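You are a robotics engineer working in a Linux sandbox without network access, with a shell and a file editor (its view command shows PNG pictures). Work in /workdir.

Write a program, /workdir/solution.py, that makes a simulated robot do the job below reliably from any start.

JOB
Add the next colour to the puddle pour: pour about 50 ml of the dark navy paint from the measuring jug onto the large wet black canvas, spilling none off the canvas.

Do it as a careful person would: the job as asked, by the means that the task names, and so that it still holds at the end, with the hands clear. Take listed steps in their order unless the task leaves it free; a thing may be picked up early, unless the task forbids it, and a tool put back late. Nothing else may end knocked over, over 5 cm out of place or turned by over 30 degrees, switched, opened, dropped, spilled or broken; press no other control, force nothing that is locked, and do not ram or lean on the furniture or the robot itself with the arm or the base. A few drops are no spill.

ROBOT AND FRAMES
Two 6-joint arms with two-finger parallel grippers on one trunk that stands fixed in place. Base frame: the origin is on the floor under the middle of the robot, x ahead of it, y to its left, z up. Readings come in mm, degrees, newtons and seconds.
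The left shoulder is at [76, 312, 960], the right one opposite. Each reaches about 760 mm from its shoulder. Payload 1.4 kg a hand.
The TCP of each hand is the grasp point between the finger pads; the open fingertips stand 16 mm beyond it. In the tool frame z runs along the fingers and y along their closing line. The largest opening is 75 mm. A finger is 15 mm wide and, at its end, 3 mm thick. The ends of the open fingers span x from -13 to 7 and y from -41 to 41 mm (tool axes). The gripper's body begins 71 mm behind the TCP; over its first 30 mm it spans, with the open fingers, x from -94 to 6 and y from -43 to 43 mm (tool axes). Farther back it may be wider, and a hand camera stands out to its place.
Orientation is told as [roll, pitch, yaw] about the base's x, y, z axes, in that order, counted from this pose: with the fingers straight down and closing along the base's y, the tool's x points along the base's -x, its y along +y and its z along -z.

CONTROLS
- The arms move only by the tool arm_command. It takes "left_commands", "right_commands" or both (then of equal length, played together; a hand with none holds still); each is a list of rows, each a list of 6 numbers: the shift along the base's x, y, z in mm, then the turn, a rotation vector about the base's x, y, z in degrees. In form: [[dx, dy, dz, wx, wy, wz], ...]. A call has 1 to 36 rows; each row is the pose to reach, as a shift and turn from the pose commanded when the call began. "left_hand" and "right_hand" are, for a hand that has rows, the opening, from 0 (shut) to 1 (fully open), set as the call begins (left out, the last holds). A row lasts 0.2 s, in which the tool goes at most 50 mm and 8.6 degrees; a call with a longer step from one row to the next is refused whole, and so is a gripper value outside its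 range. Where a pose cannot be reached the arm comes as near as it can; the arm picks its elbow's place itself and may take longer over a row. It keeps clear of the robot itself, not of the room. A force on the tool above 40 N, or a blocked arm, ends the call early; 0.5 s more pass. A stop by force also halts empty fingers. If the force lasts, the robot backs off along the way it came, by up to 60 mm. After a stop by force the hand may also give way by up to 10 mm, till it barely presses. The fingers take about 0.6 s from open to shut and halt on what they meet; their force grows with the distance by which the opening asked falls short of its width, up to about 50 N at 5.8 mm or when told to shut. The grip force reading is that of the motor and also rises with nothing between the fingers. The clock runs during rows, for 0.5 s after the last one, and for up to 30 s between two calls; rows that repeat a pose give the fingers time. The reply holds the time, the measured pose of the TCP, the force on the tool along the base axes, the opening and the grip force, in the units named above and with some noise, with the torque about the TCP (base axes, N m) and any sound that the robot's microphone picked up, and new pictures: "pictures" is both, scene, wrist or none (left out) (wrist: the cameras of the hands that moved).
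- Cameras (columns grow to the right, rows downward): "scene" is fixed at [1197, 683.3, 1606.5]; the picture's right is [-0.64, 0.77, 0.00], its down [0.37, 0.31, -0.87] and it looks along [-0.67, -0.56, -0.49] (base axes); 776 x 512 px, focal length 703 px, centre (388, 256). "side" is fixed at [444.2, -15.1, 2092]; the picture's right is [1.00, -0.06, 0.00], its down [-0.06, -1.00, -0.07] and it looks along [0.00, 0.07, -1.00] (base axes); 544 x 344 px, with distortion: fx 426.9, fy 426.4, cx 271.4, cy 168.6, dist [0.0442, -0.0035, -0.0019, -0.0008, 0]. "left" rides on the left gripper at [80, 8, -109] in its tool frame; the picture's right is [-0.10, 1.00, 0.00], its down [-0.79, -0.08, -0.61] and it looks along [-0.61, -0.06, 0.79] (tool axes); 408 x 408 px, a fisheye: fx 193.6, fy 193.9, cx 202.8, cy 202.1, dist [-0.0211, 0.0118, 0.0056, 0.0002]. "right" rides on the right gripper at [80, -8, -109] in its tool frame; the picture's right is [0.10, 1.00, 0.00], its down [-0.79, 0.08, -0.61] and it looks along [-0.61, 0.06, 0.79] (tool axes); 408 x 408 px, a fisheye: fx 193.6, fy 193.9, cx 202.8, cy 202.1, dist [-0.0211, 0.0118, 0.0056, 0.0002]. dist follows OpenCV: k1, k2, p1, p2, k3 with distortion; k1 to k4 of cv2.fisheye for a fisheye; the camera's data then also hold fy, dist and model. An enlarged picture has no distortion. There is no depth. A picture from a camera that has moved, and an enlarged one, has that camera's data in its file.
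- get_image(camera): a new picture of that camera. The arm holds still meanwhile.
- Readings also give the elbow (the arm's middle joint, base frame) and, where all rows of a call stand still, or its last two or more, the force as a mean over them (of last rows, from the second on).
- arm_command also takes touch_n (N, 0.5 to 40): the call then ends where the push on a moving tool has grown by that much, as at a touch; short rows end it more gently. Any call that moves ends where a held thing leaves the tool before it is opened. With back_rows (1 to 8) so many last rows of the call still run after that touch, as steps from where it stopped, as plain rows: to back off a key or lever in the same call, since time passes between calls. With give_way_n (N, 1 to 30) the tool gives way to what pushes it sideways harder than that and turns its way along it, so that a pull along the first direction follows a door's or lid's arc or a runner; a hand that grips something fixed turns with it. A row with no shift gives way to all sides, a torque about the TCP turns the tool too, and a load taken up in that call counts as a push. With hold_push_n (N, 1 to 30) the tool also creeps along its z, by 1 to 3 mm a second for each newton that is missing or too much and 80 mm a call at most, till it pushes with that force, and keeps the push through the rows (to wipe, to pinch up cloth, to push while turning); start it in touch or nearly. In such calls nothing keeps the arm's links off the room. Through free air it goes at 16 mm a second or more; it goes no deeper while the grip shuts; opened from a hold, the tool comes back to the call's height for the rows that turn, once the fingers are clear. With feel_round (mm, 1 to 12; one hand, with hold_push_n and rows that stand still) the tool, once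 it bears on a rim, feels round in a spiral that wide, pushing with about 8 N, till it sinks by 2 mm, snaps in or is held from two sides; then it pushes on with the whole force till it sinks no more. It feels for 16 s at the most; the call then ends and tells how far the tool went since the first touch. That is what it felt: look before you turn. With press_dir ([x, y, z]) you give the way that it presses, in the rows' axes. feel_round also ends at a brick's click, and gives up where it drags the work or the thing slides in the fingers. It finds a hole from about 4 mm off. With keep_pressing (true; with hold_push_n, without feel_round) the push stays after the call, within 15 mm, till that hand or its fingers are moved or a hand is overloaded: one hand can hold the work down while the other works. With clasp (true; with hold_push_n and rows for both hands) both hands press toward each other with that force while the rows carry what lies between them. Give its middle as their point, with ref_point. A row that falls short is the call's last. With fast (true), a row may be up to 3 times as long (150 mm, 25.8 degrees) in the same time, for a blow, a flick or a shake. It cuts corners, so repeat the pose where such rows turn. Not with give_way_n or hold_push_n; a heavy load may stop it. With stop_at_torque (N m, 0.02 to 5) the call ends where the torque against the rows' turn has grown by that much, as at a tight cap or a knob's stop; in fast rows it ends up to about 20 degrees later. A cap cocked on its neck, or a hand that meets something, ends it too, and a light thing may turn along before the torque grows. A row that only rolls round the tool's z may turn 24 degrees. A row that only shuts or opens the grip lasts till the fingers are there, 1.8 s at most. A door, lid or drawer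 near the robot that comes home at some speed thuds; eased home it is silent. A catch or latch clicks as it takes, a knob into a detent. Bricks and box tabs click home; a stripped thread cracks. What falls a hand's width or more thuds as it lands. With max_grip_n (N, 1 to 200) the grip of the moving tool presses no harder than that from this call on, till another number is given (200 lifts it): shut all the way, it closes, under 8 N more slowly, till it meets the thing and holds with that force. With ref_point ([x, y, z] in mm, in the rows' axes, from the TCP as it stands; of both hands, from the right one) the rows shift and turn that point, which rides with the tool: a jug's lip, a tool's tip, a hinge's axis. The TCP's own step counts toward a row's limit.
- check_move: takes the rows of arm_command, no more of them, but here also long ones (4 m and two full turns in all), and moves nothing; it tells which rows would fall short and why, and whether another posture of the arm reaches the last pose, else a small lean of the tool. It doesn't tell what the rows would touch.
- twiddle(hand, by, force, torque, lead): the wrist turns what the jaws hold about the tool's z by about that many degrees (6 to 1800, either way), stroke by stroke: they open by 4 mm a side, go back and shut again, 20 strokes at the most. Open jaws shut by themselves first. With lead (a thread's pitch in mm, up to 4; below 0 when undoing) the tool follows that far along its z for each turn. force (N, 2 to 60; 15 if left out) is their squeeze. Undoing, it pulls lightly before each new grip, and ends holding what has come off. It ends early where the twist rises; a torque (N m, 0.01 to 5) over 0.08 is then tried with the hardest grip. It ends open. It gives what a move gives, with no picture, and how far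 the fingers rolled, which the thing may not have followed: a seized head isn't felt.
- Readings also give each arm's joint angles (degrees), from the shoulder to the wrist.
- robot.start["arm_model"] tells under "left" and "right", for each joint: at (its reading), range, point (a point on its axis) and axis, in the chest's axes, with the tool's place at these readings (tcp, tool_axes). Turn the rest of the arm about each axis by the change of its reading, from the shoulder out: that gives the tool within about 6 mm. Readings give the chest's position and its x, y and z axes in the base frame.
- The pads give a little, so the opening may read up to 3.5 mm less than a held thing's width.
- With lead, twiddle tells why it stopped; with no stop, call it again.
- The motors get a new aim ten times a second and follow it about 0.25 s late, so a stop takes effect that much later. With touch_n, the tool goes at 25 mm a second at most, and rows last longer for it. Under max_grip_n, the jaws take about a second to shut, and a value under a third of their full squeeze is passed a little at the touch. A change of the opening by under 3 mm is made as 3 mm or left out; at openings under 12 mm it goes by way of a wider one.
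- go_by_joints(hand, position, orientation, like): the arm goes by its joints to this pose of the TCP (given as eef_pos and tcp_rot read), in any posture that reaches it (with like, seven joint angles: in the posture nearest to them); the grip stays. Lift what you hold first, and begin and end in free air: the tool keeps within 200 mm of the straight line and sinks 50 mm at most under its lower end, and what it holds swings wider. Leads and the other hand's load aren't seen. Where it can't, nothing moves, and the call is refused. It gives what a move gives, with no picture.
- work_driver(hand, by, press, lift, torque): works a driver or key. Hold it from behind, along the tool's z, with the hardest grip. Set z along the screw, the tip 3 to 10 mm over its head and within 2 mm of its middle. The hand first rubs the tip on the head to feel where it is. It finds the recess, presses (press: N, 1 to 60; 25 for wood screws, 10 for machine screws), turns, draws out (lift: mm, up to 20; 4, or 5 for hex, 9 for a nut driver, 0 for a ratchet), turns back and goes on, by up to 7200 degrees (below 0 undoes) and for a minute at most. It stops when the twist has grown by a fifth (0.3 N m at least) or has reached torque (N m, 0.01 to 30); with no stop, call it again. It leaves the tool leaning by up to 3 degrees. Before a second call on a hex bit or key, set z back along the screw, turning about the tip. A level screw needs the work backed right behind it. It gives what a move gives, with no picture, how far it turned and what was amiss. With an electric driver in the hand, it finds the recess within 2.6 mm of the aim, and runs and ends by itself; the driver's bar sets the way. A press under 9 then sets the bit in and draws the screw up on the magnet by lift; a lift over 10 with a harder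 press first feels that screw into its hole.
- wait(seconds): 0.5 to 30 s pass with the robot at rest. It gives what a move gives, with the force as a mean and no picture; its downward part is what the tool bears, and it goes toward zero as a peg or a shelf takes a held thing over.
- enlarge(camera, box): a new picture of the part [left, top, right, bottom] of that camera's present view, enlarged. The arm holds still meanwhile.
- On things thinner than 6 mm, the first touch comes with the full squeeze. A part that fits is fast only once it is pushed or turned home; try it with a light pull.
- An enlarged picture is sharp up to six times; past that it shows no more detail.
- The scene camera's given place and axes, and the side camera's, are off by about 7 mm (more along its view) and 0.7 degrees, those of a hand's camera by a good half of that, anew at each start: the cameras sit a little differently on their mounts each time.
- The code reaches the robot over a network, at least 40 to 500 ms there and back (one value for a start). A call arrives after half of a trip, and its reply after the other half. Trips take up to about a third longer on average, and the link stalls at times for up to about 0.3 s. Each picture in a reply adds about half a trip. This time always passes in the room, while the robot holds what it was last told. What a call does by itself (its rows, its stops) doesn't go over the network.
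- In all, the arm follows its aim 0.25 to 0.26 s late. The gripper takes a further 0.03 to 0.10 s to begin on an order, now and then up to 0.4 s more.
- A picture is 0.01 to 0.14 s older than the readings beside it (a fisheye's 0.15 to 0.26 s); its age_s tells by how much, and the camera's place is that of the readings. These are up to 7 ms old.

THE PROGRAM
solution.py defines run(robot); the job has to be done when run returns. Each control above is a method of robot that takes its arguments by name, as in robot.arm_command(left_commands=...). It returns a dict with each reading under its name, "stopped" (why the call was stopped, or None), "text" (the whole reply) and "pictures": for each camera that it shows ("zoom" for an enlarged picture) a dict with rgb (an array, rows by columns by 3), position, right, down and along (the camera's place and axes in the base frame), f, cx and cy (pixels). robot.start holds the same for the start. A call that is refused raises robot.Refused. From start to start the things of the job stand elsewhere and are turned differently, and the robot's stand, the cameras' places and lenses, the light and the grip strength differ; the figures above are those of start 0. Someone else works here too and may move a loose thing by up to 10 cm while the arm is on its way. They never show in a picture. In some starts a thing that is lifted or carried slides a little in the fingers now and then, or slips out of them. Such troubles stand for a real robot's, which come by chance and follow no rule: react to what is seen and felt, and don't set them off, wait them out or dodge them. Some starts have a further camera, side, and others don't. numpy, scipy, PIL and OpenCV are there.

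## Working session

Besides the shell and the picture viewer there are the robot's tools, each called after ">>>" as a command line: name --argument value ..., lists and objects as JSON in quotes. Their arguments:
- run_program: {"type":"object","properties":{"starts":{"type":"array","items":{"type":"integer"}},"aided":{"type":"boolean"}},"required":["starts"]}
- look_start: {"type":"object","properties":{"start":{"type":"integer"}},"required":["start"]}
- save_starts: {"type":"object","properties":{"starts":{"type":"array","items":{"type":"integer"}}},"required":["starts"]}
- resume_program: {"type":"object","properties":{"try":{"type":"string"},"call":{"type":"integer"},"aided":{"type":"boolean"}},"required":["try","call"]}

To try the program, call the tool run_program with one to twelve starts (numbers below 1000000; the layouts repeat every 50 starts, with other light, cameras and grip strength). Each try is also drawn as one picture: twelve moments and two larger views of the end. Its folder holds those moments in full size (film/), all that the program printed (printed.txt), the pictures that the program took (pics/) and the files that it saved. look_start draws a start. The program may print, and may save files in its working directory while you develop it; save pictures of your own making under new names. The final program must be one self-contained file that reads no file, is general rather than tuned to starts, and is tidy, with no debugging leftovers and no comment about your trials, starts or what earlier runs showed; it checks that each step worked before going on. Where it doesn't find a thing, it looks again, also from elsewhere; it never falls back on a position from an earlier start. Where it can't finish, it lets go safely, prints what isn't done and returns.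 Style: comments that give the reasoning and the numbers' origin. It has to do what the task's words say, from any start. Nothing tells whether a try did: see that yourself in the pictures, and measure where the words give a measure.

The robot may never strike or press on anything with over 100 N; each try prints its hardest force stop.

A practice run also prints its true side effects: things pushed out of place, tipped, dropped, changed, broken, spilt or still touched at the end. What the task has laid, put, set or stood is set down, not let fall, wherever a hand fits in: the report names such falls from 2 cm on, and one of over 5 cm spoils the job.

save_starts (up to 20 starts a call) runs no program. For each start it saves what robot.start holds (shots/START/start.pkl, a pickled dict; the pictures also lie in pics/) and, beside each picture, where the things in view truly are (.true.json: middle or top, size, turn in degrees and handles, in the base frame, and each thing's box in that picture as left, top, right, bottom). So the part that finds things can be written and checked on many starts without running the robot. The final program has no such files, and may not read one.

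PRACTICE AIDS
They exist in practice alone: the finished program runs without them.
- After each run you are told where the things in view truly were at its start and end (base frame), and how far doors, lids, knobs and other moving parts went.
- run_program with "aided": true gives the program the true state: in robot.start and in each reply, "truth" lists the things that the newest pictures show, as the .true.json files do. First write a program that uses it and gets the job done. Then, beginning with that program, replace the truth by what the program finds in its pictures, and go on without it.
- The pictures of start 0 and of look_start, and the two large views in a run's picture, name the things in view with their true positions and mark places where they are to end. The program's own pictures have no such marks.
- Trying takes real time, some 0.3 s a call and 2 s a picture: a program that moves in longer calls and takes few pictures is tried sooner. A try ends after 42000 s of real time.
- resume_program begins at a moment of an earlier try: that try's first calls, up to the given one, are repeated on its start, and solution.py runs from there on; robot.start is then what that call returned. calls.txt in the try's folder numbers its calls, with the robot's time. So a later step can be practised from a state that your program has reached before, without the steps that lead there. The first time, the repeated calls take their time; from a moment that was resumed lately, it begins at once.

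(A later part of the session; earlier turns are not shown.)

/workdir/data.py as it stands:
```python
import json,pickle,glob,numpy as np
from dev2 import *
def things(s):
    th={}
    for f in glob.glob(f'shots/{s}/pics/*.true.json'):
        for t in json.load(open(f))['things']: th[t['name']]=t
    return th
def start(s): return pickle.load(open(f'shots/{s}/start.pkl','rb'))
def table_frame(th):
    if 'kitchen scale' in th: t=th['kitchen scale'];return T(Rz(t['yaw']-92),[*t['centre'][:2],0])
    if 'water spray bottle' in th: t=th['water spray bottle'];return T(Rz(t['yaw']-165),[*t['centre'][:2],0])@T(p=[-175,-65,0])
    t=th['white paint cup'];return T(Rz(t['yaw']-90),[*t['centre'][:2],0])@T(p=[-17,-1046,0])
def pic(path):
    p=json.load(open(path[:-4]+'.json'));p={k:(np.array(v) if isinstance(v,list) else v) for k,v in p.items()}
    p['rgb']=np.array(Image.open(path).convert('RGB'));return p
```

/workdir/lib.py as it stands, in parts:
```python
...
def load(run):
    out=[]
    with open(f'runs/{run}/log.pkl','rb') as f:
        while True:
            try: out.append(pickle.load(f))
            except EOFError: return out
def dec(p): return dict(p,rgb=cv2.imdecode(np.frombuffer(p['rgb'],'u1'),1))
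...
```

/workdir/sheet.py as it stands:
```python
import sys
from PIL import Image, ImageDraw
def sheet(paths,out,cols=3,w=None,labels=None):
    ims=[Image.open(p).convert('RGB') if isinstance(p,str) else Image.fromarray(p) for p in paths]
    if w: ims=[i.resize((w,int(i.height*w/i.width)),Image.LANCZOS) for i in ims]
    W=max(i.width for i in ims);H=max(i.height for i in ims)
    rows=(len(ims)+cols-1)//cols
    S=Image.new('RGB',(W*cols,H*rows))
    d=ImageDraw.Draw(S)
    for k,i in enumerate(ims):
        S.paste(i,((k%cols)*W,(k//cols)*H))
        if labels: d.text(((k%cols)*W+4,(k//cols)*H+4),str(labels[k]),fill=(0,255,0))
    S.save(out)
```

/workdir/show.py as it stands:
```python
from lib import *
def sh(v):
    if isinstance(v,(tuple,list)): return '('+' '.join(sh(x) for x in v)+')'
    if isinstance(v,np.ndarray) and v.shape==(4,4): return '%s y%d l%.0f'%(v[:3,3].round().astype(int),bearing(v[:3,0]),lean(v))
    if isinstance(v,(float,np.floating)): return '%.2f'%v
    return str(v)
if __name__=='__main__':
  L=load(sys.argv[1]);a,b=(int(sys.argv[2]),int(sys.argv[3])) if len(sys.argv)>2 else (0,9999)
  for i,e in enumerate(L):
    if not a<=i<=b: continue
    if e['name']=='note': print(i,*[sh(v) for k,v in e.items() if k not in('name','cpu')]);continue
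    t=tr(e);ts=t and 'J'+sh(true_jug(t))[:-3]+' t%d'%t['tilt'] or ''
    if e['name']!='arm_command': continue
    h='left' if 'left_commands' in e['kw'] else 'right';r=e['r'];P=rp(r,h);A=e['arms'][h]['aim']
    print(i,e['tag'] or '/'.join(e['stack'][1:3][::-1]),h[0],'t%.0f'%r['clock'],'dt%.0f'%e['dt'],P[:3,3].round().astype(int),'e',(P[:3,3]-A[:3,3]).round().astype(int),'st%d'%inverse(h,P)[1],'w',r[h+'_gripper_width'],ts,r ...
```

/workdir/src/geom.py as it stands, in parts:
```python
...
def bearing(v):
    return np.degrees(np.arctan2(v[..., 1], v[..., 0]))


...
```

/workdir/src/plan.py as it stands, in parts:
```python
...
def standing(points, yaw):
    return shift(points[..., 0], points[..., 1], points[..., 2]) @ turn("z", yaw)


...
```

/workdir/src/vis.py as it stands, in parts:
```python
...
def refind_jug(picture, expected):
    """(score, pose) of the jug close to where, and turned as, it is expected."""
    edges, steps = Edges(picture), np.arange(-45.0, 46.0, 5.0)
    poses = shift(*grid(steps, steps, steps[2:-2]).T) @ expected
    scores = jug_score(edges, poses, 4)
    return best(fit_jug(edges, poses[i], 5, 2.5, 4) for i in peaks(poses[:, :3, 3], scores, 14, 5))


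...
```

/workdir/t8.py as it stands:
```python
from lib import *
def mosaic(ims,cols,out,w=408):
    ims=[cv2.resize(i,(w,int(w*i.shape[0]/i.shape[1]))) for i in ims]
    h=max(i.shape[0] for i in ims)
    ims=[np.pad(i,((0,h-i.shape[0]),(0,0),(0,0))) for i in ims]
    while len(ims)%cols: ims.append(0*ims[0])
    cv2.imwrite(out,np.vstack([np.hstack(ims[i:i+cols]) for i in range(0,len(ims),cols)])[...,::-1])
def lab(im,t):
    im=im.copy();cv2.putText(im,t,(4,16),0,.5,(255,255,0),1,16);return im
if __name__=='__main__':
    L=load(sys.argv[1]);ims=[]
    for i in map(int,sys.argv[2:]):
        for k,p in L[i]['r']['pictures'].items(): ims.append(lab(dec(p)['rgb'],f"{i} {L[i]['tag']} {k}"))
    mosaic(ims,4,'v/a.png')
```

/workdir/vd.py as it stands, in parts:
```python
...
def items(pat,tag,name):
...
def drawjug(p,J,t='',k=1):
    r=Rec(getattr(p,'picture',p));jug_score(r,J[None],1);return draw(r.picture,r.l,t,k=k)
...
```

>>> run_program --starts '[3,27,0,2,18,7]' --aided true

```text
start 3: the program ran to its end; ended at 32 s after 14 calls; force stops 0; side effects: none; picture: runs/019_start3/film.png
truly, at the start (base frame, mm): measuring jug middle [590.0, -112.0, 962.0], turned -39.0 degrees; large wet canvas middle [773.0, 253.0, 925.0], turned 1.0 degrees; kitchen scale middle [525.0, -450.0, 909.0], turned 92.0 degrees; kitchen scale tare button middle [609.0, -392.0, 919.0], slid to -0.0 (shut 0.0, open 2.0); white paint cup middle [542.0, 596.0, 948.0], turned 90.0 degrees; water spray bottle middle [700.0, -385.0, 1012.0], turned 165.0 degrees; pouring medium jug middle [485.0, -675.0, 1007.0], turned 90.0 degrees
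truly, at the end (base frame, mm): measuring jug middle [590.0, -112.0, 962.0], turned -39.0 degrees; large wet canvas middle [773.0, 253.0, 925.0], turned 1.0 degrees; kitchen scale tare button middle [609.0, -392.0, 919.0], slid to -0.0 (shut 0.0, open 2.0); water spray bottle middle [700.0, -385.0, 1012.0], turned 165.0 degrees; kitchen scale middle [525.0, -450.0, 909.0], turned 92.0 degrees; water spray bottle trigger middle [730.0, -393.0, 1080.0], turned to -0.0 degrees (shut 0.0, open 20.0); white paint cup middle [542.0, 596.0, 948.0], turned 90.0 degrees
truly, parts that move: kitchen scale tare button slides from 0 (shut) to 2 (open) mm: -0 at the start, -0 to -0 on the way, -0 at the end; pouring medium pump slides from 0 (shut) to 22 (open) mm: -0 at the start, -0 to -0 on the way, -0 at the end; water spray bottle trigger turns from 0 (shut) to 20 (open) degrees: -0 at the start, -0 to -0 on the way, -0 at the end
not done: the right arm cannot follow its way

start 27: the program ran to its end; ended at 143 s after 95 calls; force stops 0; side effects: none; picture: runs/019_start27/film.png
truly, at the start (base frame, mm): measuring jug middle [582.0, -215.0, 962.0], turned 160.0 degrees; large wet canvas middle [741.0, 201.0, 909.0], turned -175.0 degrees; kitchen scale middle [625.0, -500.0, 909.0], turned 92.0 degrees; kitchen scale tare button middle [709.0, -442.0, 919.0], slid to -0.0 (shut 0.0, open 2.0); white paint cup middle [642.0, 546.0, 948.0], turned 90.0 degrees; water spray bottle middle [800.0, -435.0, 1012.0], turned 165.0 degrees
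truly, at the end (base frame, mm): measuring jug middle [585.0, -214.0, 962.0], turned 161.0 degrees; large wet canvas middle [741.0, 201.0, 909.0], turned -175.0 degrees
truly, parts that move: kitchen scale tare button slides from 0 (shut) to 2 (open) mm: -0 at the start, -0 to -0 on the way, -0 at the end; water spray bottle trigger turns from 0 (shut) to 20 (open) degrees: -0 at the start, -0 to -0 on the way, -0 at the end
poured about 60 ml

start 0: the program ran to its end; ended at 61 s after 25 calls; force stops 0; side effects: none; picture: runs/019_start0/film.png
truly, at the start (base frame, mm): measuring jug middle [507.0, -144.0, 962.0], turned 2.0 degrees; large wet canvas middle [599.0, 198.0, 909.0], turned -3.0 degrees; kitchen scale middle [475.0, -450.0, 909.0], turned 92.0 degrees; kitchen scale tare button middle [559.0, -392.0, 919.0], slid to -0.0 (shut 0.0, open 2.0); white paint cup middle [492.0, 596.0, 948.0], turned 90.0 degrees; water spray bottle middle [650.0, -385.0, 1012.0], turned 165.0 degrees; magenta paint cup middle [609.0, 616.0, 947.0], turned 90.0 degrees
truly, at the end (base frame, mm): measuring jug middle [436.0, -105.0, 962.0], turned 144.0 degrees; large wet canvas middle [599.0, 198.0, 909.0], turned -3.0 degrees; kitchen scale tare button middle [559.0, -392.0, 919.0], slid to -0.0 (shut 0.0, open 2.0); kitchen scale middle [475.0, -450.0, 909.0], turned 92.0 degrees; water spray bottle middle [650.0, -385.0, 1012.0], turned 165.0 degrees; white paint cup middle [492.0, 596.0, 948.0], turned 90.0 degrees; water spray bottle trigger middle [680.0, -393.0, 1080.0], turned to -0.0 degrees (shut 0.0, open 20.0)
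truly, parts that move: kitchen scale tare button slides from 0 (shut) to 2 (open) mm: -0 at the start, -0 to -0 on the way, -0 at the end; water spray bottle trigger turns from 0 (shut) to 20 (open) degrees: -0 at the start, -0 to -0 on the way, -0 at the end; pouring medium pump slides from 0 (shut) to 22 (open) mm: -0 at the start, -0 to -0 on the way, -0 at the end
not done: the right arm cannot follow its way

start 2: the program ran to its end; ended at 138 s after 128 calls; force stops 0; side effects: none; picture: runs/019_start2/film.png
truly, at the start (base frame, mm): measuring jug middle [513.0, -289.0, 962.0], turned 115.0 degrees; large wet canvas middle [656.0, 116.0, 925.0], turned 173.0 degrees; kitchen scale middle [525.0, -500.0, 909.0], turned 92.0 degrees; pouring medium jug middle [485.0, -725.0, 1007.0], turned 90.0 degrees; kitchen scale tare button middle [609.0, -442.0, 919.0], slid to -0.0 (shut 0.0, open 2.0); white paint cup middle [542.0, 546.0, 948.0], turned 90.0 degrees; pouring medium pump middle [508.0, -725.0, 1145.0], slid to -0.0 (shut 0.0, open 22.0); water spray bottle middle [700.0, -435.0, 1012.0], turned 165.0 degrees; magenta paint cup middle [659.0, 566.0, 947.0], turned 90.0 degrees
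truly, at the end (base frame, mm): measuring jug middle [532.0, -295.0, 962.0], turned 103.0 degrees; large wet canvas middle [656.0, 116.0, 925.0], turned 173.0 degrees; kitchen scale middle [525.0, -500.0, 909.0], turned 92.0 degrees; white paint cup middle [542.0, 546.0, 948.0], turned 90.0 degrees
truly, parts that move: kitchen scale tare button slides from 0 (shut) to 2 (open) mm: -0 at the start, -0 to -0 on the way, -0 at the end; pouring medium pump slides from 0 (shut) to 22 (open) mm: -0 at the start, -0 to -0 on the way, -0 at the end; water spray bottle trigger turns from 0 (shut) to 20 (open) degrees: -0 at the start, -0 to -0 on the way, -0 at the end; spinner plate turns from 0 (shut) to 360 (open) degrees: -0 at the start, -0 to -0 on the way, -0 at the end
poured about 41 ml

start 18: the program ran to its end; ended at 187 s after 119 calls; force stops 0; side effects: none; picture: runs/019_start18/film.png
truly, at the start (base frame, mm): measuring jug middle [440.0, -505.0, 962.0], turned -173.0 degrees; large wet canvas middle [670.0, -107.0, 925.0], turned -9.0 degrees; white paint cup middle [442.0, 246.0, 948.0], turned 90.0 degrees; magenta-dipped stirring stick middle [564.0, 283.0, 971.0], turned 75.0 degrees; magenta paint cup middle [559.0, 266.0, 947.0], turned 90.0 degrees; copper-dipped stirring stick middle [625.0, 233.0, 901.0], turned -174.0 degrees; kitchen scale middle [425.0, -800.0, 909.0], turned 92.0 degrees; gold paint cup middle [731.0, 266.0, 948.0], turned 90.0 degrees; gold-dipped stirring stick middle [743.0, 253.0, 971.0], turned -48.0 degrees; water spray bottle middle [600.0, -735.0, 1012.0], turned 165.0 degrees
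truly, at the end (base frame, mm): measuring jug middle [426.0, -530.0, 962.0], turned 90.0 degrees; large wet canvas middle [670.0, -107.0, 925.0], turned -9.0 degrees; white paint cup middle [442.0, 246.0, 948.0], turned 90.0 degrees; magenta-dipped stirring stick middle [564.0, 283.0, 971.0], turned 75.0 degrees; magenta paint cup middle [559.0, 266.0, 947.0], turned 90.0 degrees
truly, parts that move: water spray bottle trigger turns from 0 (shut) to 20 (open) degrees: -0 at the start, -0 to -0 on the way, -0 at the end; kitchen scale tare button slides from 0 (shut) to 2 (open) mm: -0 at the start, -0 to -0 on the way, -0 at the end; pouring medium pump slides from 0 (shut) to 22 (open) mm: -0 at the start, -0 to -0 on the way, -0 at the end; spinner plate turns from 0 (shut) to 360 (open) degrees: -0 at the start, -0 to -0 on the way, -0 at the end; rag box flap turns from 0 (shut) to 88 (open) degrees: 0 at the start, 0 to 0 on the way, 0 at the end; torch gas knob turns from 0 (shut) to 90 (open) degrees: 0 at the start, 0 to 0 on the way, 0 at the end
poured about 51 ml

start 7: the program ran to its end; ended at 30 s after 11 calls; force stops 0; side effects: none; picture: runs/019_start7/film.png
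truly, at the start (base frame, mm): measuring jug middle [618.0, 327.0, 962.0], turned 52.0 degrees; large wet canvas middle [410.0, 725.0, 925.0], turned 37.0 degrees
truly, at the end (base frame, mm): measuring jug middle [618.0, 327.0, 962.0], turned 52.0 degrees; large wet canvas middle [410.0, 725.0, 925.0], turned 37.0 degrees
truly, parts that move: water spray bottle trigger turns from 0 (shut) to 20 (open) degrees: -0 at the start, -0 to -0 on the way, -0 at the end; kitchen scale tare button slides from 0 (shut) to 2 (open) mm: -0 at the start, -0 to -0 on the way, -0 at the end
not done: the left arm cannot follow its way
```

```bash
cd /workdir; for s in 3 0 7; do python show.py 019_start$s | cut -c1-200 | tail -5; echo; done; python show.py 019_start27 | cut -c1-160 | tail -100
```

```text
16 x r t25 dt5 [ 214 -354 1120] e [0 2 1] st155 w 75.0 J[ 601 -121  900] y-39 t0  
17 plan_step (right (148 52 -1) [ 533 -146  900] y-140 l0)
18 reach_out/swing r t30 dt5 [ 477 -180 1096] e [0 0 2] st29 w 38.1 J[ 601 -121  900] y-39 t0  
20 refind_jug (0.49 [ 610 -121  926] y-35 l4)
21 withdraw/hold r t32 dt2 [ 477 -180 1097] e [1 0 3] st29 w 33.9 J[ 601 -121  900] y-39 t0  

28 do/carry r t54 dt2 [ 367 -111 1035] e [-1  0 -1] st94 w 7.8 J[ 419 -103  908] y142 t6  
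29 do/put r t56 dt5 [ 372 -108 1014] e [ 4  2 14] st109 w 7.8 J[426 -98 897] y143 t4  
30 put/hold r t58 dt3 [ 370 -109 1011] e [ 2  1 11] st112 w 7.8 J[425 -98 896] y143 t3  
31 put/hold r t59 dt2 [ 369 -109 1011] e [-1  0  0] st112 w 11.8 J[424 -96 900] y144 t0  
32 withdraw/hold r t60 dt1 [ 370 -109 1011] e [0 0 0] st112 w 33.7 J[424 -96 900] y144 t0  

11 find_canvas (1.83 [411 710 961] y37 l0)
12 find_edge (0.56 ([457.3 143.3 907.4] [0.7 0.7 0. ]))
13 x l t23 dt5 [ 563  320 1134] e [-2  2  4] st8 w 75.1 J[627 338 900] y52 t0  
16 x l t30 dt4 [ 213  354 1119] e [-1 -2  0] st156 w 75.1 J[627 338 900] y52 t0  
17 plan_step (left (148 58 1) [490 248 900] y170 l0)

1 unfold/line l t2 dt3 [ 303  300 1087] e [ 0  0 -3] st145 w 75.0 J[ 568 -210  900] y160 t0  
2 park/swing l t5 dt2 [ 214  356 1120] e [0 0 0] st155 w 75.0 J[ 568 -210  900] y160 t0  
3 unfold/line r t7 dt3 [ 399 -300 1084] e [ 1  0 -6] st104 w 75.0 J[ 568 -210  900] y160 t0  
4 park/swing r t10 dt3 [ 215 -356 1122] e [1 0 3] st154 w 75.0 J[ 568 -210  900] y160 t0  
7 find_jug (0.84 [ 587 -217  892] y162 l1 0.07)
8 find_rings (0.96 [705 132 926] y0 l4)
10 find_rings (0.94 [704 134 924] y0 l5)
11 find_canvas (0.19 [762 198 924] y-172 l0)
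12 find_edge (0.33 ([ 508.7 -216.1  892.5] [ 1. -0. -0.]))
13 x r t20 dt7 [ 558 -223 1133] e [-1 -1  4] st10 w 75.0 J[ 568 -210  900] y160 t0  
16 x r t26 dt5 [ 215 -356 1121] e [1 0 2] st155 w 75.0 J[ 568 -210  900] y160 t0  
17 plan_step (right (134 63 1) None)
18 reach_out/swing r t31 dt4 [ 587 -285 1118] e [-3  0  2] st56 w 38.0 J[ 568 -210  900] y160 t0  
20 refind_jug (0.55 [ 572 -209  912] y161 l3)
21 take/line r t34 dt3 [ 601 -262 1068] e [ 2 -2 -6] st88 w 38.0 J[ 568 -210  900] y160 t0  
22 take/lift r t36 dt4 [ 600 -261 1016] e [ 0 -1  2] st123 w 38.0 J[ 568 -210  900] y160 t0  
23 take/hold r t38 dt3 [ 599 -259 1016] e [0 0 3] st123 w 11.1 J[ 567 -211  899] y161 t1  
24 lift/lift r t42 dt6 [ 600 -261 1109] e [ 1 -1  1] st69 w 11.1 J[ 569 -214  989] y161 t1  
25 do/carry r t46 dt8 [ 636  -33 1106] e [ 0 -1  8] st9 w 11.1 J[624  18 979] y140 t3  
26 pour [641 112 964] y140 l0 [762 198 950] y-172 l0 [-47  38 102] y33 l114
28 reach_out/swing l t51 dt6 [ 416  208 1234] e [-3  1 -1] st31 w 75.0 J[624  18 979] y140 t3  
29 watch/hold l t52 dt3 [ 416  208 1234] e [-3  1 -1] st32 w 75.0 J[623  19 979] y140 t3  
31 find_rings (0.95 [658 155 892] y0 l3)
33 find_rings (0.95 [658 155 892] y0 l3)
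34 pour/tip r t59 dt69 [ 687    1 1149] e [-1 -3 10] st9 w 10.9 J[703  34 974] y141 t40  
36 ml 0.00 None
37 pour/tip r t60 dt2 [ 687    2 1148] e [-2 -3  9] st9 w 10.9 J[704  35 973] y142 t41  
39 ml 0.00 None
40 pour/tip r t62 dt3 [ 689    4 1143] e [-1 -3  4] st9 w 10.9 J[706  37 966] y142 t42  
42 ml 0.00 None
43 pour/tip r t63 dt3 [ 689    6 1147] e [-1 -3  8] st9 w 10.9 J[708  37 970] y142 t43  
45 ml 0.00 None
46 pour/tip r t65 dt20 [ 691    7 1146] e [ 0 -3  6] st9 w 10.9 J[711  38 969] y142 t45  
48 ml 0.00 None
49 pour/tip r t66 dt17 [ 692    7 1145] e [ 0 -5  5] st9 w 10.9 J[711  37 967] y142 t45  
51 ml 0.00 None
52 pour/tip r t68 dt2 [ 692    8 1147] e [ 0 -4  7] st9 w 10.9 J[713  38 970] y142 t46  
54 ml 0.00 None
55 pour/tip r t69 dt2 [ 693   10 1146] e [ 0 -4  6] st9 w 10.9 J[715  40 968] y142 t47  
57 ml 0.00 None
58 pour/tip r t71 dt2 [ 692   12 1147] e [ 0 -4  7] st9 w 10.9 J[715  41 969] y142 t48  
60 ml 0.00 None
61 pour/tip r t72 dt2 [ 693   13 1148] e [ 0 -4  8] st9 w 10.9 J[717  42 971] y141 t49  
63 ml 0.00 None
64 pour/tip r t74 dt2 [ 692   15 1145] e [-1 -4  5] st10 w 10.9 J[717  43 967] y142 t50  
66 ml 0.00 None
67 pour/tip r t75 dt21 [ 693   18 1142] e [ 1 -2  3] st10 w 10.9 J[717  45 963] y143 t51  
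69 ml 0.00 None
70 pour/tip r t77 dt17 [ 692   19 1143] e [ 1 -2  3] st11 w 10.9 J[717  46 963] y143 t52  
72 ml 0.00 None
73 pour/tip r t78 dt2 [ 693   21 1129] e [  3   0 -10] st13 w 10.9 J[718  46 948] y145 t53  
75 ml 0.00 None
76 pour/tip r t80 dt2 [ 691   22 1136] e [ 3 -1 -4] st13 w 10.9 J[718  47 956] y144 t54  
78 ml 0.00 None
79 pour/tip r t81 dt2 [ 691   23 1126] e [  4   0 -13] st15 w 10.9 J[718  47 945] y145 t55  
81 ml 0.00 None
82 pour/tip r t83 dt2 [ 690   24 1127] e [  4   0 -11] st16 w 10.9 J[718  48 947] y145 t56  
84 ml 0.00 None
85 pour/tip r t84 dt2 [ 689   25 1126] e [  4   0 -13] st17 w 10.9 J[717  48 945] y145 t56  
87 ml 0.00 None
88 pour/tip r t86 dt23 [ 688   26 1124] e [  4   0 -14] st18 w 10.9 J[718  48 943] y146 t58  
90 ml 7.83 [-21.6 -46.7  25. ]
92 ml 12.10 [-21.9 -47.8  31. ]
94 ml 16.11 [-23.4 -48.5  35.8]
96 ml 20.88 [-26.1 -49.3  40.8]
98 ml 25.69 [-28.6 -49.4  45.2]
100 ml 29.24 [-30.6 -49.6  48.2]
102 ml 33.10 [-31.4 -49.8  51.3]
104 ml 36.23 [-33.3 -49.8  53.7]
105 pour/tip r t90 dt103 [ 689   20 1151] e [-4  3 11] st10 w 10.9 J[712  53 975] y142 t50  
107 ml 54.25 [-41.7 -50.4  65.7]
108 pour/hold r t92 dt37 [ 689   20 1151] e [-4  3 11] st10 w 10.9 J[712  53 975] y142 t50  
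110 ml 59.48 [-44.3 -51.2  68.8]
111 pour/hold r t93 dt2 [ 689   20 1151] e [-4  2 11] st9 w 10.9 J[712  53 975] y142 t50  
113 ml 60.05 [-44.6 -51.4  69.1]
114 pour/hold r t95 dt2 [ 689   20 1151] e [-4  2 11] st9 w 10.9 J[712  53 975] y142 t50  
116 ml 60.61 [-44.8 -51.7  69.4]
117 pour/hold r t97 dt2 [ 689   20 1151] e [-4  2 11] st9 w 10.9 J[713  53 975] y142 t50  
118 pour/tip r t105 dt126 [ 637  -30 1101] e [1 3 2] st9 w 10.9 J[623  26 972] y139 t4  
120 ml 60.33 [-45.  -52.2  69.3]
121 park/swing l t110 dt17 [ 215  356 1120] e [1 0 0] st155 w 75.0 J[623  26 972] y139 t4  
122 do/carry r t114 dt5 [ 601 -258 1103] e [ 2  1 -5] st70 w 10.9 J[ 569 -209  984] y161 t0  
123 do/put r t118 dt5 [ 601 -259 1020] e [2 0 9] st123 w 10.9 J[ 570 -209  900] y161 t1  
124 put/hold r t120 dt2 [ 601 -259 1017] e [2 1 5] st125 w 10.9 J[ 570 -209  899] y161 t1  
125 put/hold r t121 dt1 [ 600 -258 1016] e [-1  0 -1] st125 w 14.9 J[ 571 -209  900] y161 t0  
126 withdraw/hold r t122 dt1 [ 600 -258 1016] e [-1  0 -1] st125 w 34.0 J[ 571 -209  900] y161 t0  
127 withdraw/lift r t124 dt2 [ 602 -258 1110] e [1 1 0] st71 w 34.0 J[ 571 -209  900] y161 t0  
128 park/swing r t129 dt3 [ 216 -355 1122] e [2 1 3] st154 w 75.0 J[ 571 -209  900] y161 t0  
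131 find_jug (0.83 [ 590 -217  892] y160 l1 0.07)
132 x r t137 dt5 [ 558 -224 1132] e [ 0 -3  3] st10 w 75.0 J[ 571 -209  900] y161 t0  
135 x r t143 dt4 [ 215 -355 1121] e [1 1 2] st155 w 75.0 J[ 571 -209  900] y161 t0  
```

View /workdir/runs/019_start27/film.png

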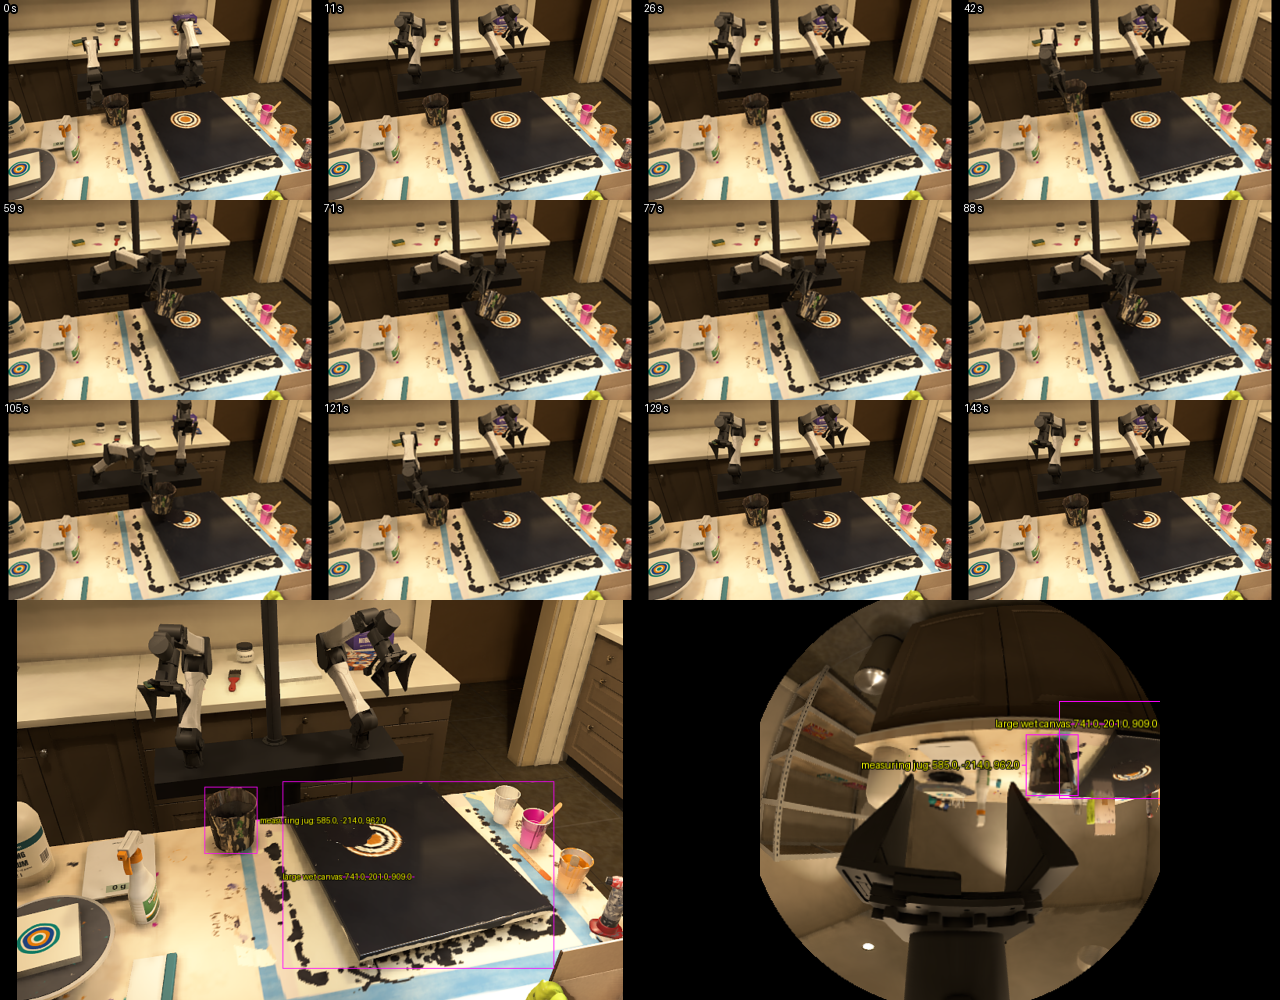

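```bash
cd /workdir; python show.py 019_start2 | cut -c1-160 | grep -v "ml 0.00" | tail -72; python show.py 019_start18 | cut -c1-160 | grep -v "ml 0.00" | tail -52; python t8.py 019_start27 32 87 89 95 103 106 109 119 133 136 137 15
```

```text
77 ml 2.61 [20.8 -2.1 14.4]
79 ml 3.11 [20.6 -1.4 15.7]
81 ml 3.49 [20.6 -1.  16.7]
83 ml 3.95 [20.2 -0.6 17.7]
85 ml 4.58 [19.9 -0.3 19.1]
87 ml 4.98 [19.9  0.  19.9]
89 ml 5.48 [19.8  0.3 20.9]
91 ml 5.78 [20.   0.2 21.5]
93 ml 6.14 [19.8  0.4 22.1]
95 ml 6.40 [19.8  0.3 22.6]
96 pour/tip r t77 dt12 [ 623  -33 1125] e [  4   0 -11] st41 w 6.1 J[659  -9 951] y116 t53  
98 ml 9.09 [20.5 -1.3 26.9]
100 ml 10.54 [21.2 -2.  29. ]
102 ml 11.81 [21.4 -2.2 30.7]
104 ml 13.08 [21.6 -2.6 32.3]
106 ml 14.45 [21.9 -2.7 33.9]
108 ml 15.51 [22.1 -2.8 35.1]
110 ml 16.66 [22.3 -3.1 36.4]
112 ml 17.84 [22.2 -2.9 37.7]
114 ml 18.83 [22.  -2.8 38.7]
116 ml 19.70 [22.  -2.9 39.6]
118 ml 20.88 [21.9 -2.6 40.8]
120 ml 22.18 [21.7 -2.7 42. ]
122 ml 23.02 [21.6 -2.6 42.8]
124 ml 23.64 [21.6 -2.6 43.4]
126 ml 24.43 [21.5 -2.5 44.1]
128 ml 25.10 [21.5 -2.6 44.7]
130 ml 25.83 [21.3 -2.5 45.3]
132 ml 26.45 [21.4 -2.5 45.9]
134 ml 27.14 [21.3 -2.3 46.5]
136 ml 27.59 [21.3 -2.1 46.9]
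138 ml 28.18 [21.2 -2.1 47.4]
140 ml 28.60 [21.1 -2.1 47.7]
142 ml 29.20 [21.  -2.  48.2]
144 ml 29.71 [21.  -2.  48.6]
146 ml 30.24 [21.  -2.  49.1]
148 ml 30.59 [20.9 -1.9 49.3]
150 ml 31.04 [20.8 -1.9 49.7]
152 ml 31.52 [20.9 -2.  50.1]
154 ml 31.83 [21.  -2.  50.3]
156 ml 32.41 [20.9 -2.  50.8]
158 ml 32.75 [20.8 -1.9 51.1]
160 ml 33.05 [20.8 -2.  51.3]
162 ml 33.55 [20.7 -1.9 51.7]
164 ml 33.84 [20.7 -1.9 51.9]
165 pour/tip r t86 dt19 [ 621  -32 1126] e [  3   1 -10] st42 w 5.9 J[658  -8 952] y116 t53  
167 ml 35.23 [20.6 -1.8 52.9]
169 ml 35.42 [20.6 -1.8 53.1]
170 pour/tip r t88 dt19 [ 621  -32 1129] e [ 4  1 -7] st42 w 5.9 J[659  -8 955] y115 t54  
172 ml 37.11 [20.6 -1.9 54.3]
173 pour/tip r t90 dt33 [ 623  -41 1140] e [-2  0  4] st26 w 5.9 J[654  -8 967] y116 t46  
175 ml 41.51 [20.9 -1.5 57.5]
176 pour/hold r t92 dt2 [ 623  -41 1141] e [-2  0  4] st26 w 5.9 J[654  -8 968] y116 t46  
178 ml 41.51 [20.9 -1.6 57.5]
179 pour/hold r t93 dt2 [ 623  -41 1141] e [-2  0  5] st26 w 5.9 J[654  -8 968] y116 t46  
181 ml 41.52 [20.9 -1.6 57.5]
182 pour/hold r t95 dt2 [ 623  -42 1141] e [-2  0  5] st26 w 5.9 J[654  -8 968] y116 t46  
184 ml 41.49 [20.9 -1.6 57.5]
185 pour/hold r t96 dt2 [ 623  -42 1141] e [-2  0  5] st26 w 5.9 J[654  -8 968] y116 t46  
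186 pour/tip r t104 dt13 [ 580  -75 1098] e [-1  2  4] st9 w 5.9 J[585 -16 978] y118 t3  
188 ml 41.47 [20.3 -1.5 57.4]
189 park/swing l t108 dt6 [ 214  355 1121] e [ 0 -1  2] st154 w 75.0 J[585 -16 978] y118 t3  
190 do/carry r t113 dt6 [ 503 -337 1100] e [ 2  1 -3] st102 w 5.9 J[ 523 -279  983] y103 t2  
191 do/put r t117 dt4 [ 505 -338 1016] e [4 1 8] st168 w 5.9 J[ 526 -280  898] y103 t3  
192 put/hold r t118 dt2 [ 504 -338 1014] e [4 1 6] st170 w 5.9 J[ 527 -280  897] y103 t3  
193 put/hold r t120 dt1 [ 505 -337 1014] e [1 1 1] st170 w 9.9 J[ 529 -281  900] y103 t0  
194 withdraw/hold r t121 dt1 [ 505 -338 1014] e [0 0 1] st170 w 33.8 J[ 529 -281  900] y103 t0  
195 withdraw/lift r t123 dt2 [ 503 -337 1110] e [-1  1  0] st102 w 33.8 J[ 529 -281  900] y103 t0  
196 park/swing r t126 dt3 [ 214 -356 1120] e [0 0 0] st156 w 75.0 J[ 529 -281  900] y103 t0  
199 find_jug (0.80 [ 538 -273  891] y100 l1 0.08)
200 x r t133 dt5 [ 518 -276 1131] e [-3 -2  1] st37 w 75.0 J[ 529 -281  900] y103 t0  
203 x r t138 dt3 [ 215 -354 1121] e [1 2 1] st154 w 75.0 J[ 529 -281  900] y103 t0  
82 pour/tip r t110 dt3 [ 748 -188 1138] e [-2 -4 11] st9 w 12.7 J[ 767 -164  978] y118 t46  
85 pour/tip r t111 dt2 [ 748 -187 1141] e [-3 -3 14] st9 w 12.7 J[ 768 -164  980] y118 t47  
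88 pour/tip r t113 dt2 [ 748 -186 1140] e [-2 -4 13] st10 w 12.7 J[ 769 -164  979] y118 t48  
91 pour/tip r t114 dt2 [ 748 -184 1136] e [-1 -3 10] st11 w 12.7 J[ 769 -163  976] y118 t50  
94 pour/tip r t116 dt2 [ 748 -182 1135] e [-1 -2  8] st12 w 12.7 J[ 769 -161  974] y118 t50  
97 pour/tip r t117 dt2 [ 748 -181 1132] e [ 0 -2  6] st14 w 12.7 J[ 770 -161  971] y118 t51  
99 ml 0.77 [ 24.5 -77.4   7.8]
101 ml 1.40 [ 25.3 -79.6  10.6]
103 ml 1.69 [ 25.2 -80.   11.6]
104 pour/tip r t120 dt4 [ 748 -180 1131] e [ 0 -2  5] st14 w 12.7 J[ 769 -161  971] y119 t52  
106 ml 1.68 [ 25.  -80.7  11.6]
107 pour/tip r t121 dt4 [ 748 -180 1131] e [ 0 -2  5] st15 w 12.7 J[ 770 -161  969] y118 t52  
109 ml 1.18 [ 23.  -72.6   9.7]
110 pour/tip r t122 dt7 [ 748 -179 1131] e [ 0 -2  5] st16 w 12.7 J[ 769 -160  969] y119 t53  
112 ml 1.06 [ 22.4 -70.6   9.2]
113 pour/tip r t124 dt8 [ 747 -178 1130] e [ 0 -2  5] st16 w 12.7 J[ 769 -160  970] y118 t54  
115 ml 1.57 [ 22.1 -68.2  11.2]
117 ml 1.65 [ 22.  -68.2  11.4]
118 pour/tip r t126 dt11 [ 747 -178 1129] e [ 0 -2  3] st17 w 12.7 J[ 769 -160  968] y119 t54  
120 ml 1.53 [ 21.9 -68.3  11.1]
121 pour/tip r t127 dt13 [ 747 -178 1130] e [ 1 -3  5] st17 w 12.7 J[ 769 -160  969] y118 t54  
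123 ml 1.29 [ 21.5 -68.2  10.1]
124 pour/tip r t129 dt16 [ 746 -177 1133] e [ 0 -3  8] st17 w 12.4 J[ 769 -160  971] y117 t55  
126 ml 1.71 [ 21.7 -68.5  11.7]
128 ml 2.12 [ 20.8 -69.1  13. ]
130 ml 1.68 [ 21.5 -68.2  11.6]
131 pour/tip r t131 dt20 [ 745 -176 1134] e [ 0 -3  9] st18 w 12.4 J[ 769 -160  973] y117 t55  
133 ml 1.87 [ 19.5 -66.9  12.2]
134 pour/tip r t133 dt24 [ 745 -176 1134] e [ 0 -3 10] st18 w 12.4 J[ 769 -160  973] y117 t56  
136 ml 42.58 [-18.9 -16.2  58.2]
137 pour/tip r t135 dt36 [ 748 -183 1144] e [-3  1 17] st9 w 12.4 J[ 769 -156  982] y117 t48  
139 ml 50.80 [-18.9 -15.   63.6]
140 pour/hold r t136 dt2 [ 748 -184 1142] e [-3  0 15] st9 w 12.4 J[ 768 -156  980] y117 t48  
142 ml 51.01 [-19.  -15.   63.7]
143 pour/hold r t138 dt2 [ 748 -184 1142] e [-3  0 15] st9 w 12.4 J[ 768 -157  981] y117 t48  
145 ml 51.16 [-19.  -15.   63.8]
146 pour/hold r t140 dt3 [ 748 -184 1142] e [-3  0 15] st9 w 12.4 J[ 768 -157  981] y117 t48  
148 ml 50.67 [-18.9 -15.   63.5]
149 pour/hold r t141 dt2 [ 748 -184 1142] e [-3  0 15] st9 w 12.4 J[ 768 -157  981] y117 t48  
150 pour/tip r t149 dt12 [ 687 -212 1087] e [4 2 1] st9 w 12.4 J[ 685 -152  979] y119 t1  
152 ml 51.47 [-19.2 -15.6  64. ]
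153 park/swing l t155 dt7 [ 213  355 1120] e [-1 -1  1] st155 w 75.0 J[ 685 -152  979] y119 t1  
154 do/carry r t161 dt7 [ 404 -569 1100] e [ 4 -1  5] st156 w 12.4 J[ 430 -518  995] y90 t1  
155 do/put r t165 dt5 [ 402 -568 1011] e [ 3  0 12] st224 w 12.4 J[ 429 -518  906] y90 t1  
156 put/hold r t167 dt2 [ 399 -568 1002] e [0 0 3] st226 w 12.4 J[ 426 -516  900] y90 t0  
157 put/hold r t168 dt1 [ 399 -567 1001] e [0 0 0] st226 w 16.4 J[ 426 -516  900] y90 t0  
158 withdraw/hold r t170 dt1 [ 399 -568 1001] e [0 0 0] st226 w 33.5 J[ 426 -516  900] y90 t0  
159 withdraw/lift r t172 dt2 [ 400 -568 1097] e [ 0  0 -5] st154 w 33.5 J[ 426 -516  900] y90 t0  
160 park/swing r t175 dt3 [ 214 -356 1121] e [1 0 1] st155 w 75.0 J[ 426 -516  900] y90 t0  
163 find_jug (0.82 [ 436 -521  901] y89 l1 0.08)
164 x r t182 dt5 [ 419 -511 1129] e [-3  2  0] st64 w 75.0 J[ 426 -516  900] y90 t0  
167 x r t186 dt3 [ 215 -356 1121] e [1 0 2] st155 w 75.0 J[ 426 -516  900] y90 t0  Traceback (most recent call last):
  File "/workdir/t8.py", line 13, in <module>
    for k,p in L[i]['r']['pictures'].items(): ims.append(lab(dec(p)['rgb'],f"{i} {L[i]['tag']} {k}"))
               ~~~~^^^^^
KeyError: 'r'
```

View /workdir/v/a.png

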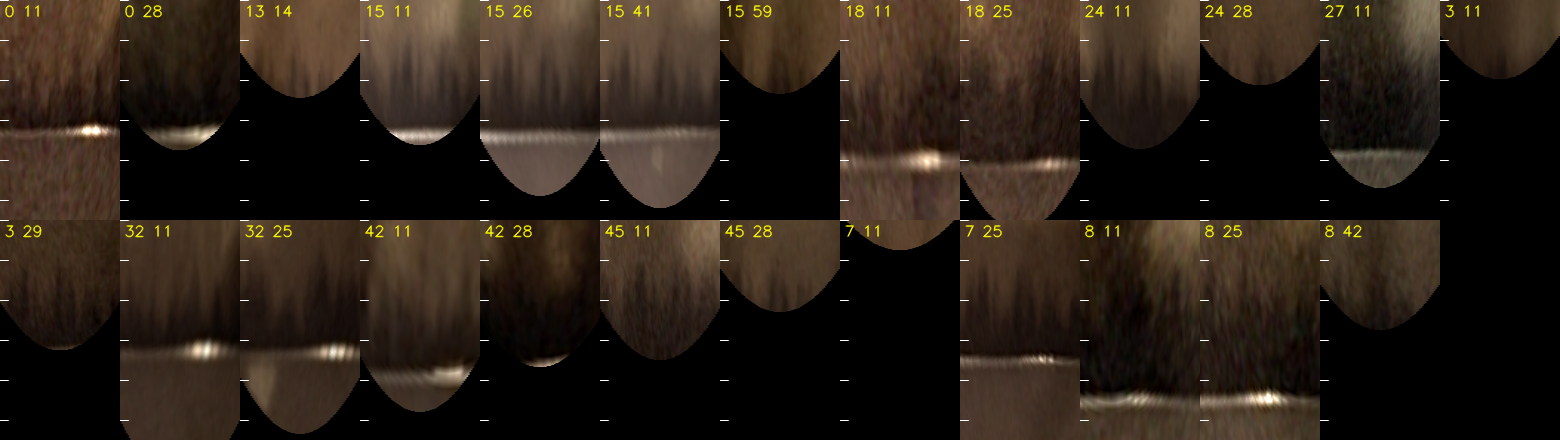

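```bash
cd /workdir && cat > t8.py <<'E'
from lib import *
def mosaic(ims,cols,out,w=408):
    ims=[cv2.resize(i,(w,int(w*i.shape[0]/i.shape[1]))) for i in ims]
    h=max(i.shape[0] for i in ims)
    ims=[np.pad(i,((0,h-i.shape[0]),(0,0),(0,0))) for i in ims]
    while len(ims)%cols: ims.append(0*ims[0])
    cv2.imwrite(out,np.vstack([np.hstack(ims[i:i+cols]) for i in range(0,len(ims),cols)])[...,::-1])
def lab(im,t):
    im=im.copy();cv2.putText(im,t,(4,16),0,.5,(255,255,0),1,16);return im
if __name__=='__main__':
    ims=[]
    for a in sys.argv[1:]:
        if 'start' in a: L=load(a);continue
        i=int(a)
        if L[i]['name']=='note': i-=1
        for k,p in L[i]['r']['pictures'].items(): ims.append(lab(dec(p)['rgb'],f"{i} {L[i]['tag']} {k}"))
    mosaic(ims,4,'v/a.png')
E
python t8.py 019_start27 32 89 103 119 019_start2 70 110 164 188 019_start18 99 115 133 152
```

```text
(no output)
```

View /workdir/v/a.png

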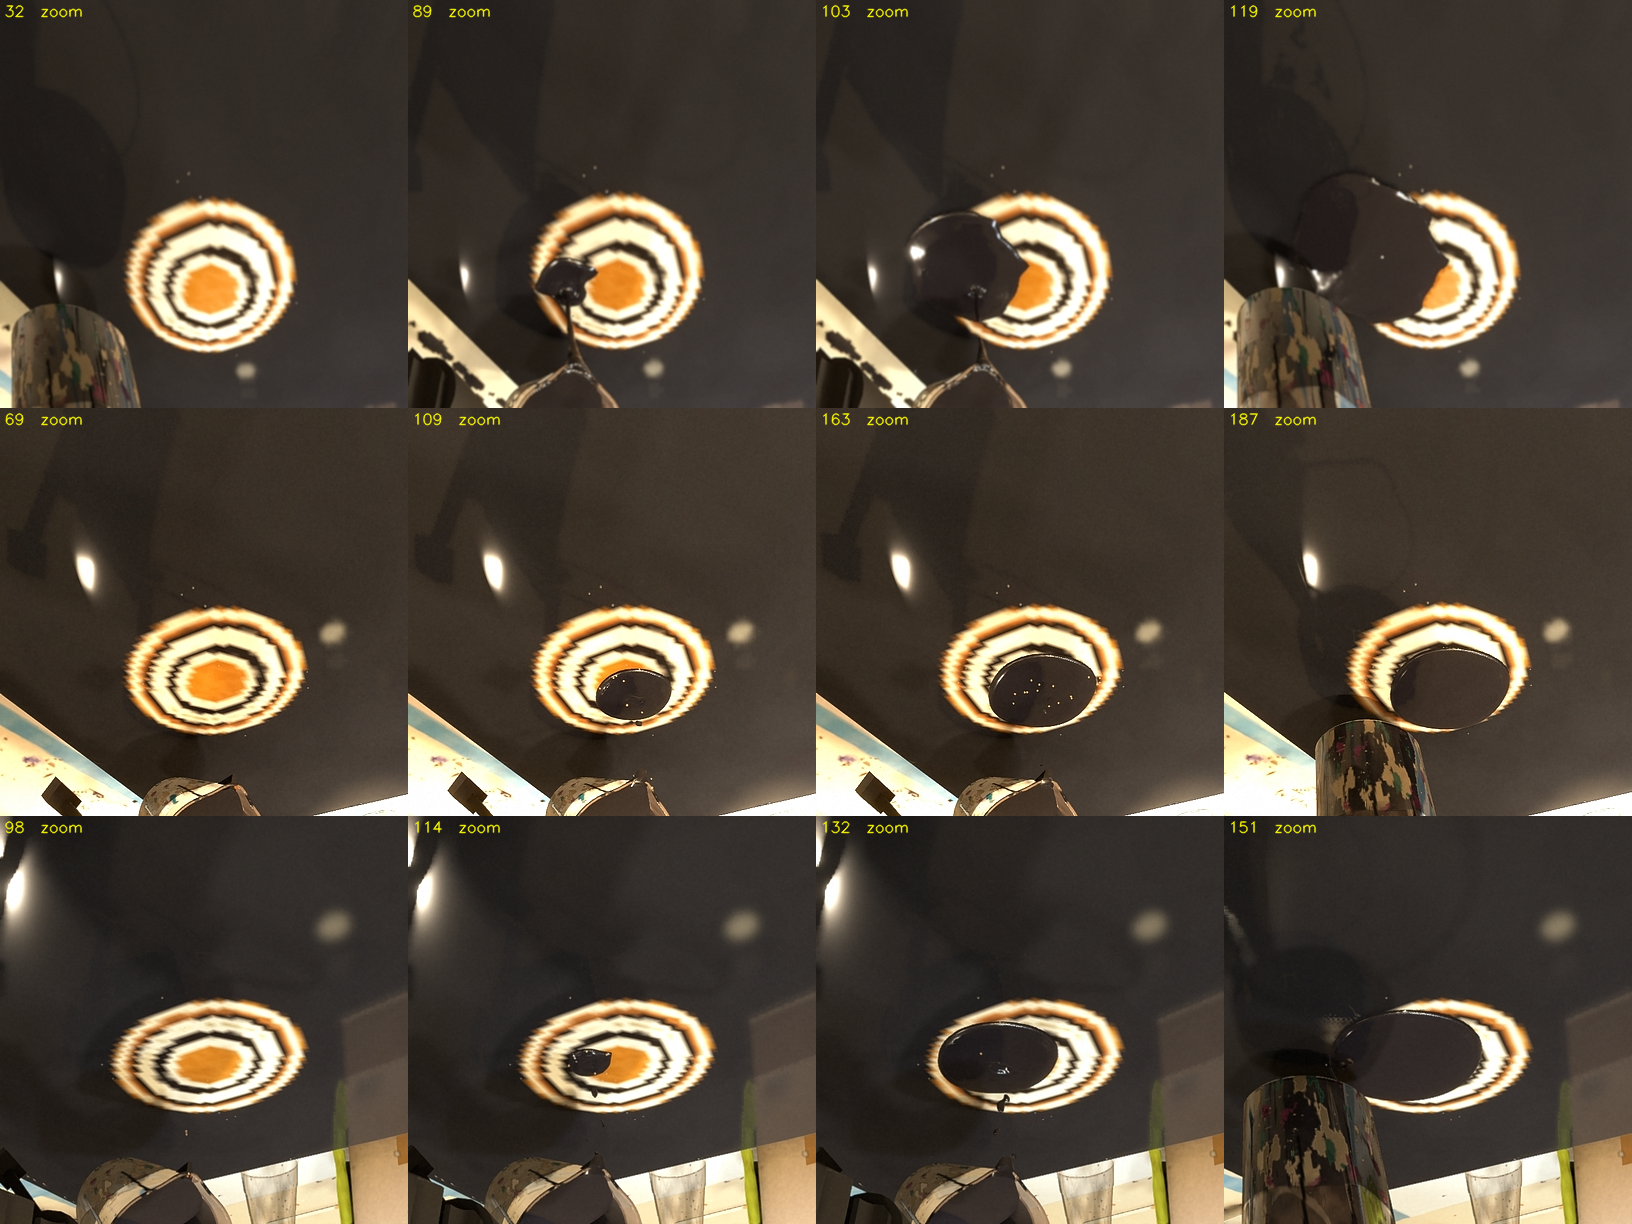

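```bash
cd /workdir && cat > lv.py <<'E'
# paint level before/after from the L0/L1 zooms
from vd import *
def level_pics(run):
    L=load(run);out={}
    jug=None
    for e in L:
        if e['name']=='note':
            if e.get('fn')=='find_jug' and e['out'][0]>.62: jug=e['out'][1]
            continue
        if e['tag'] in('L0','L1') and e['name']=='enlarge':
            J=standing(np.r_[jug[:2,3],900.],bearing(jug[:3,0]))
            out.setdefault(e['tag'],[]).append((dec(e['r']['pictures']['zoom']),J))
    return out
if __name__=='__main__':
    ims=[]
    for run in sys.argv[1:]:
        for tag,l in level_pics(run).items():
            p,J=l[0];s,F=refind_jug(p,J)
            ims+= [lab(p['rgb'],run+tag),drawjug(p,F,'%.2f'%s)]
    mosaic(ims,4,'v/a.png')
E
python lv.py 019_start27 019_start2 019_start18
```

```text
(no output)
```

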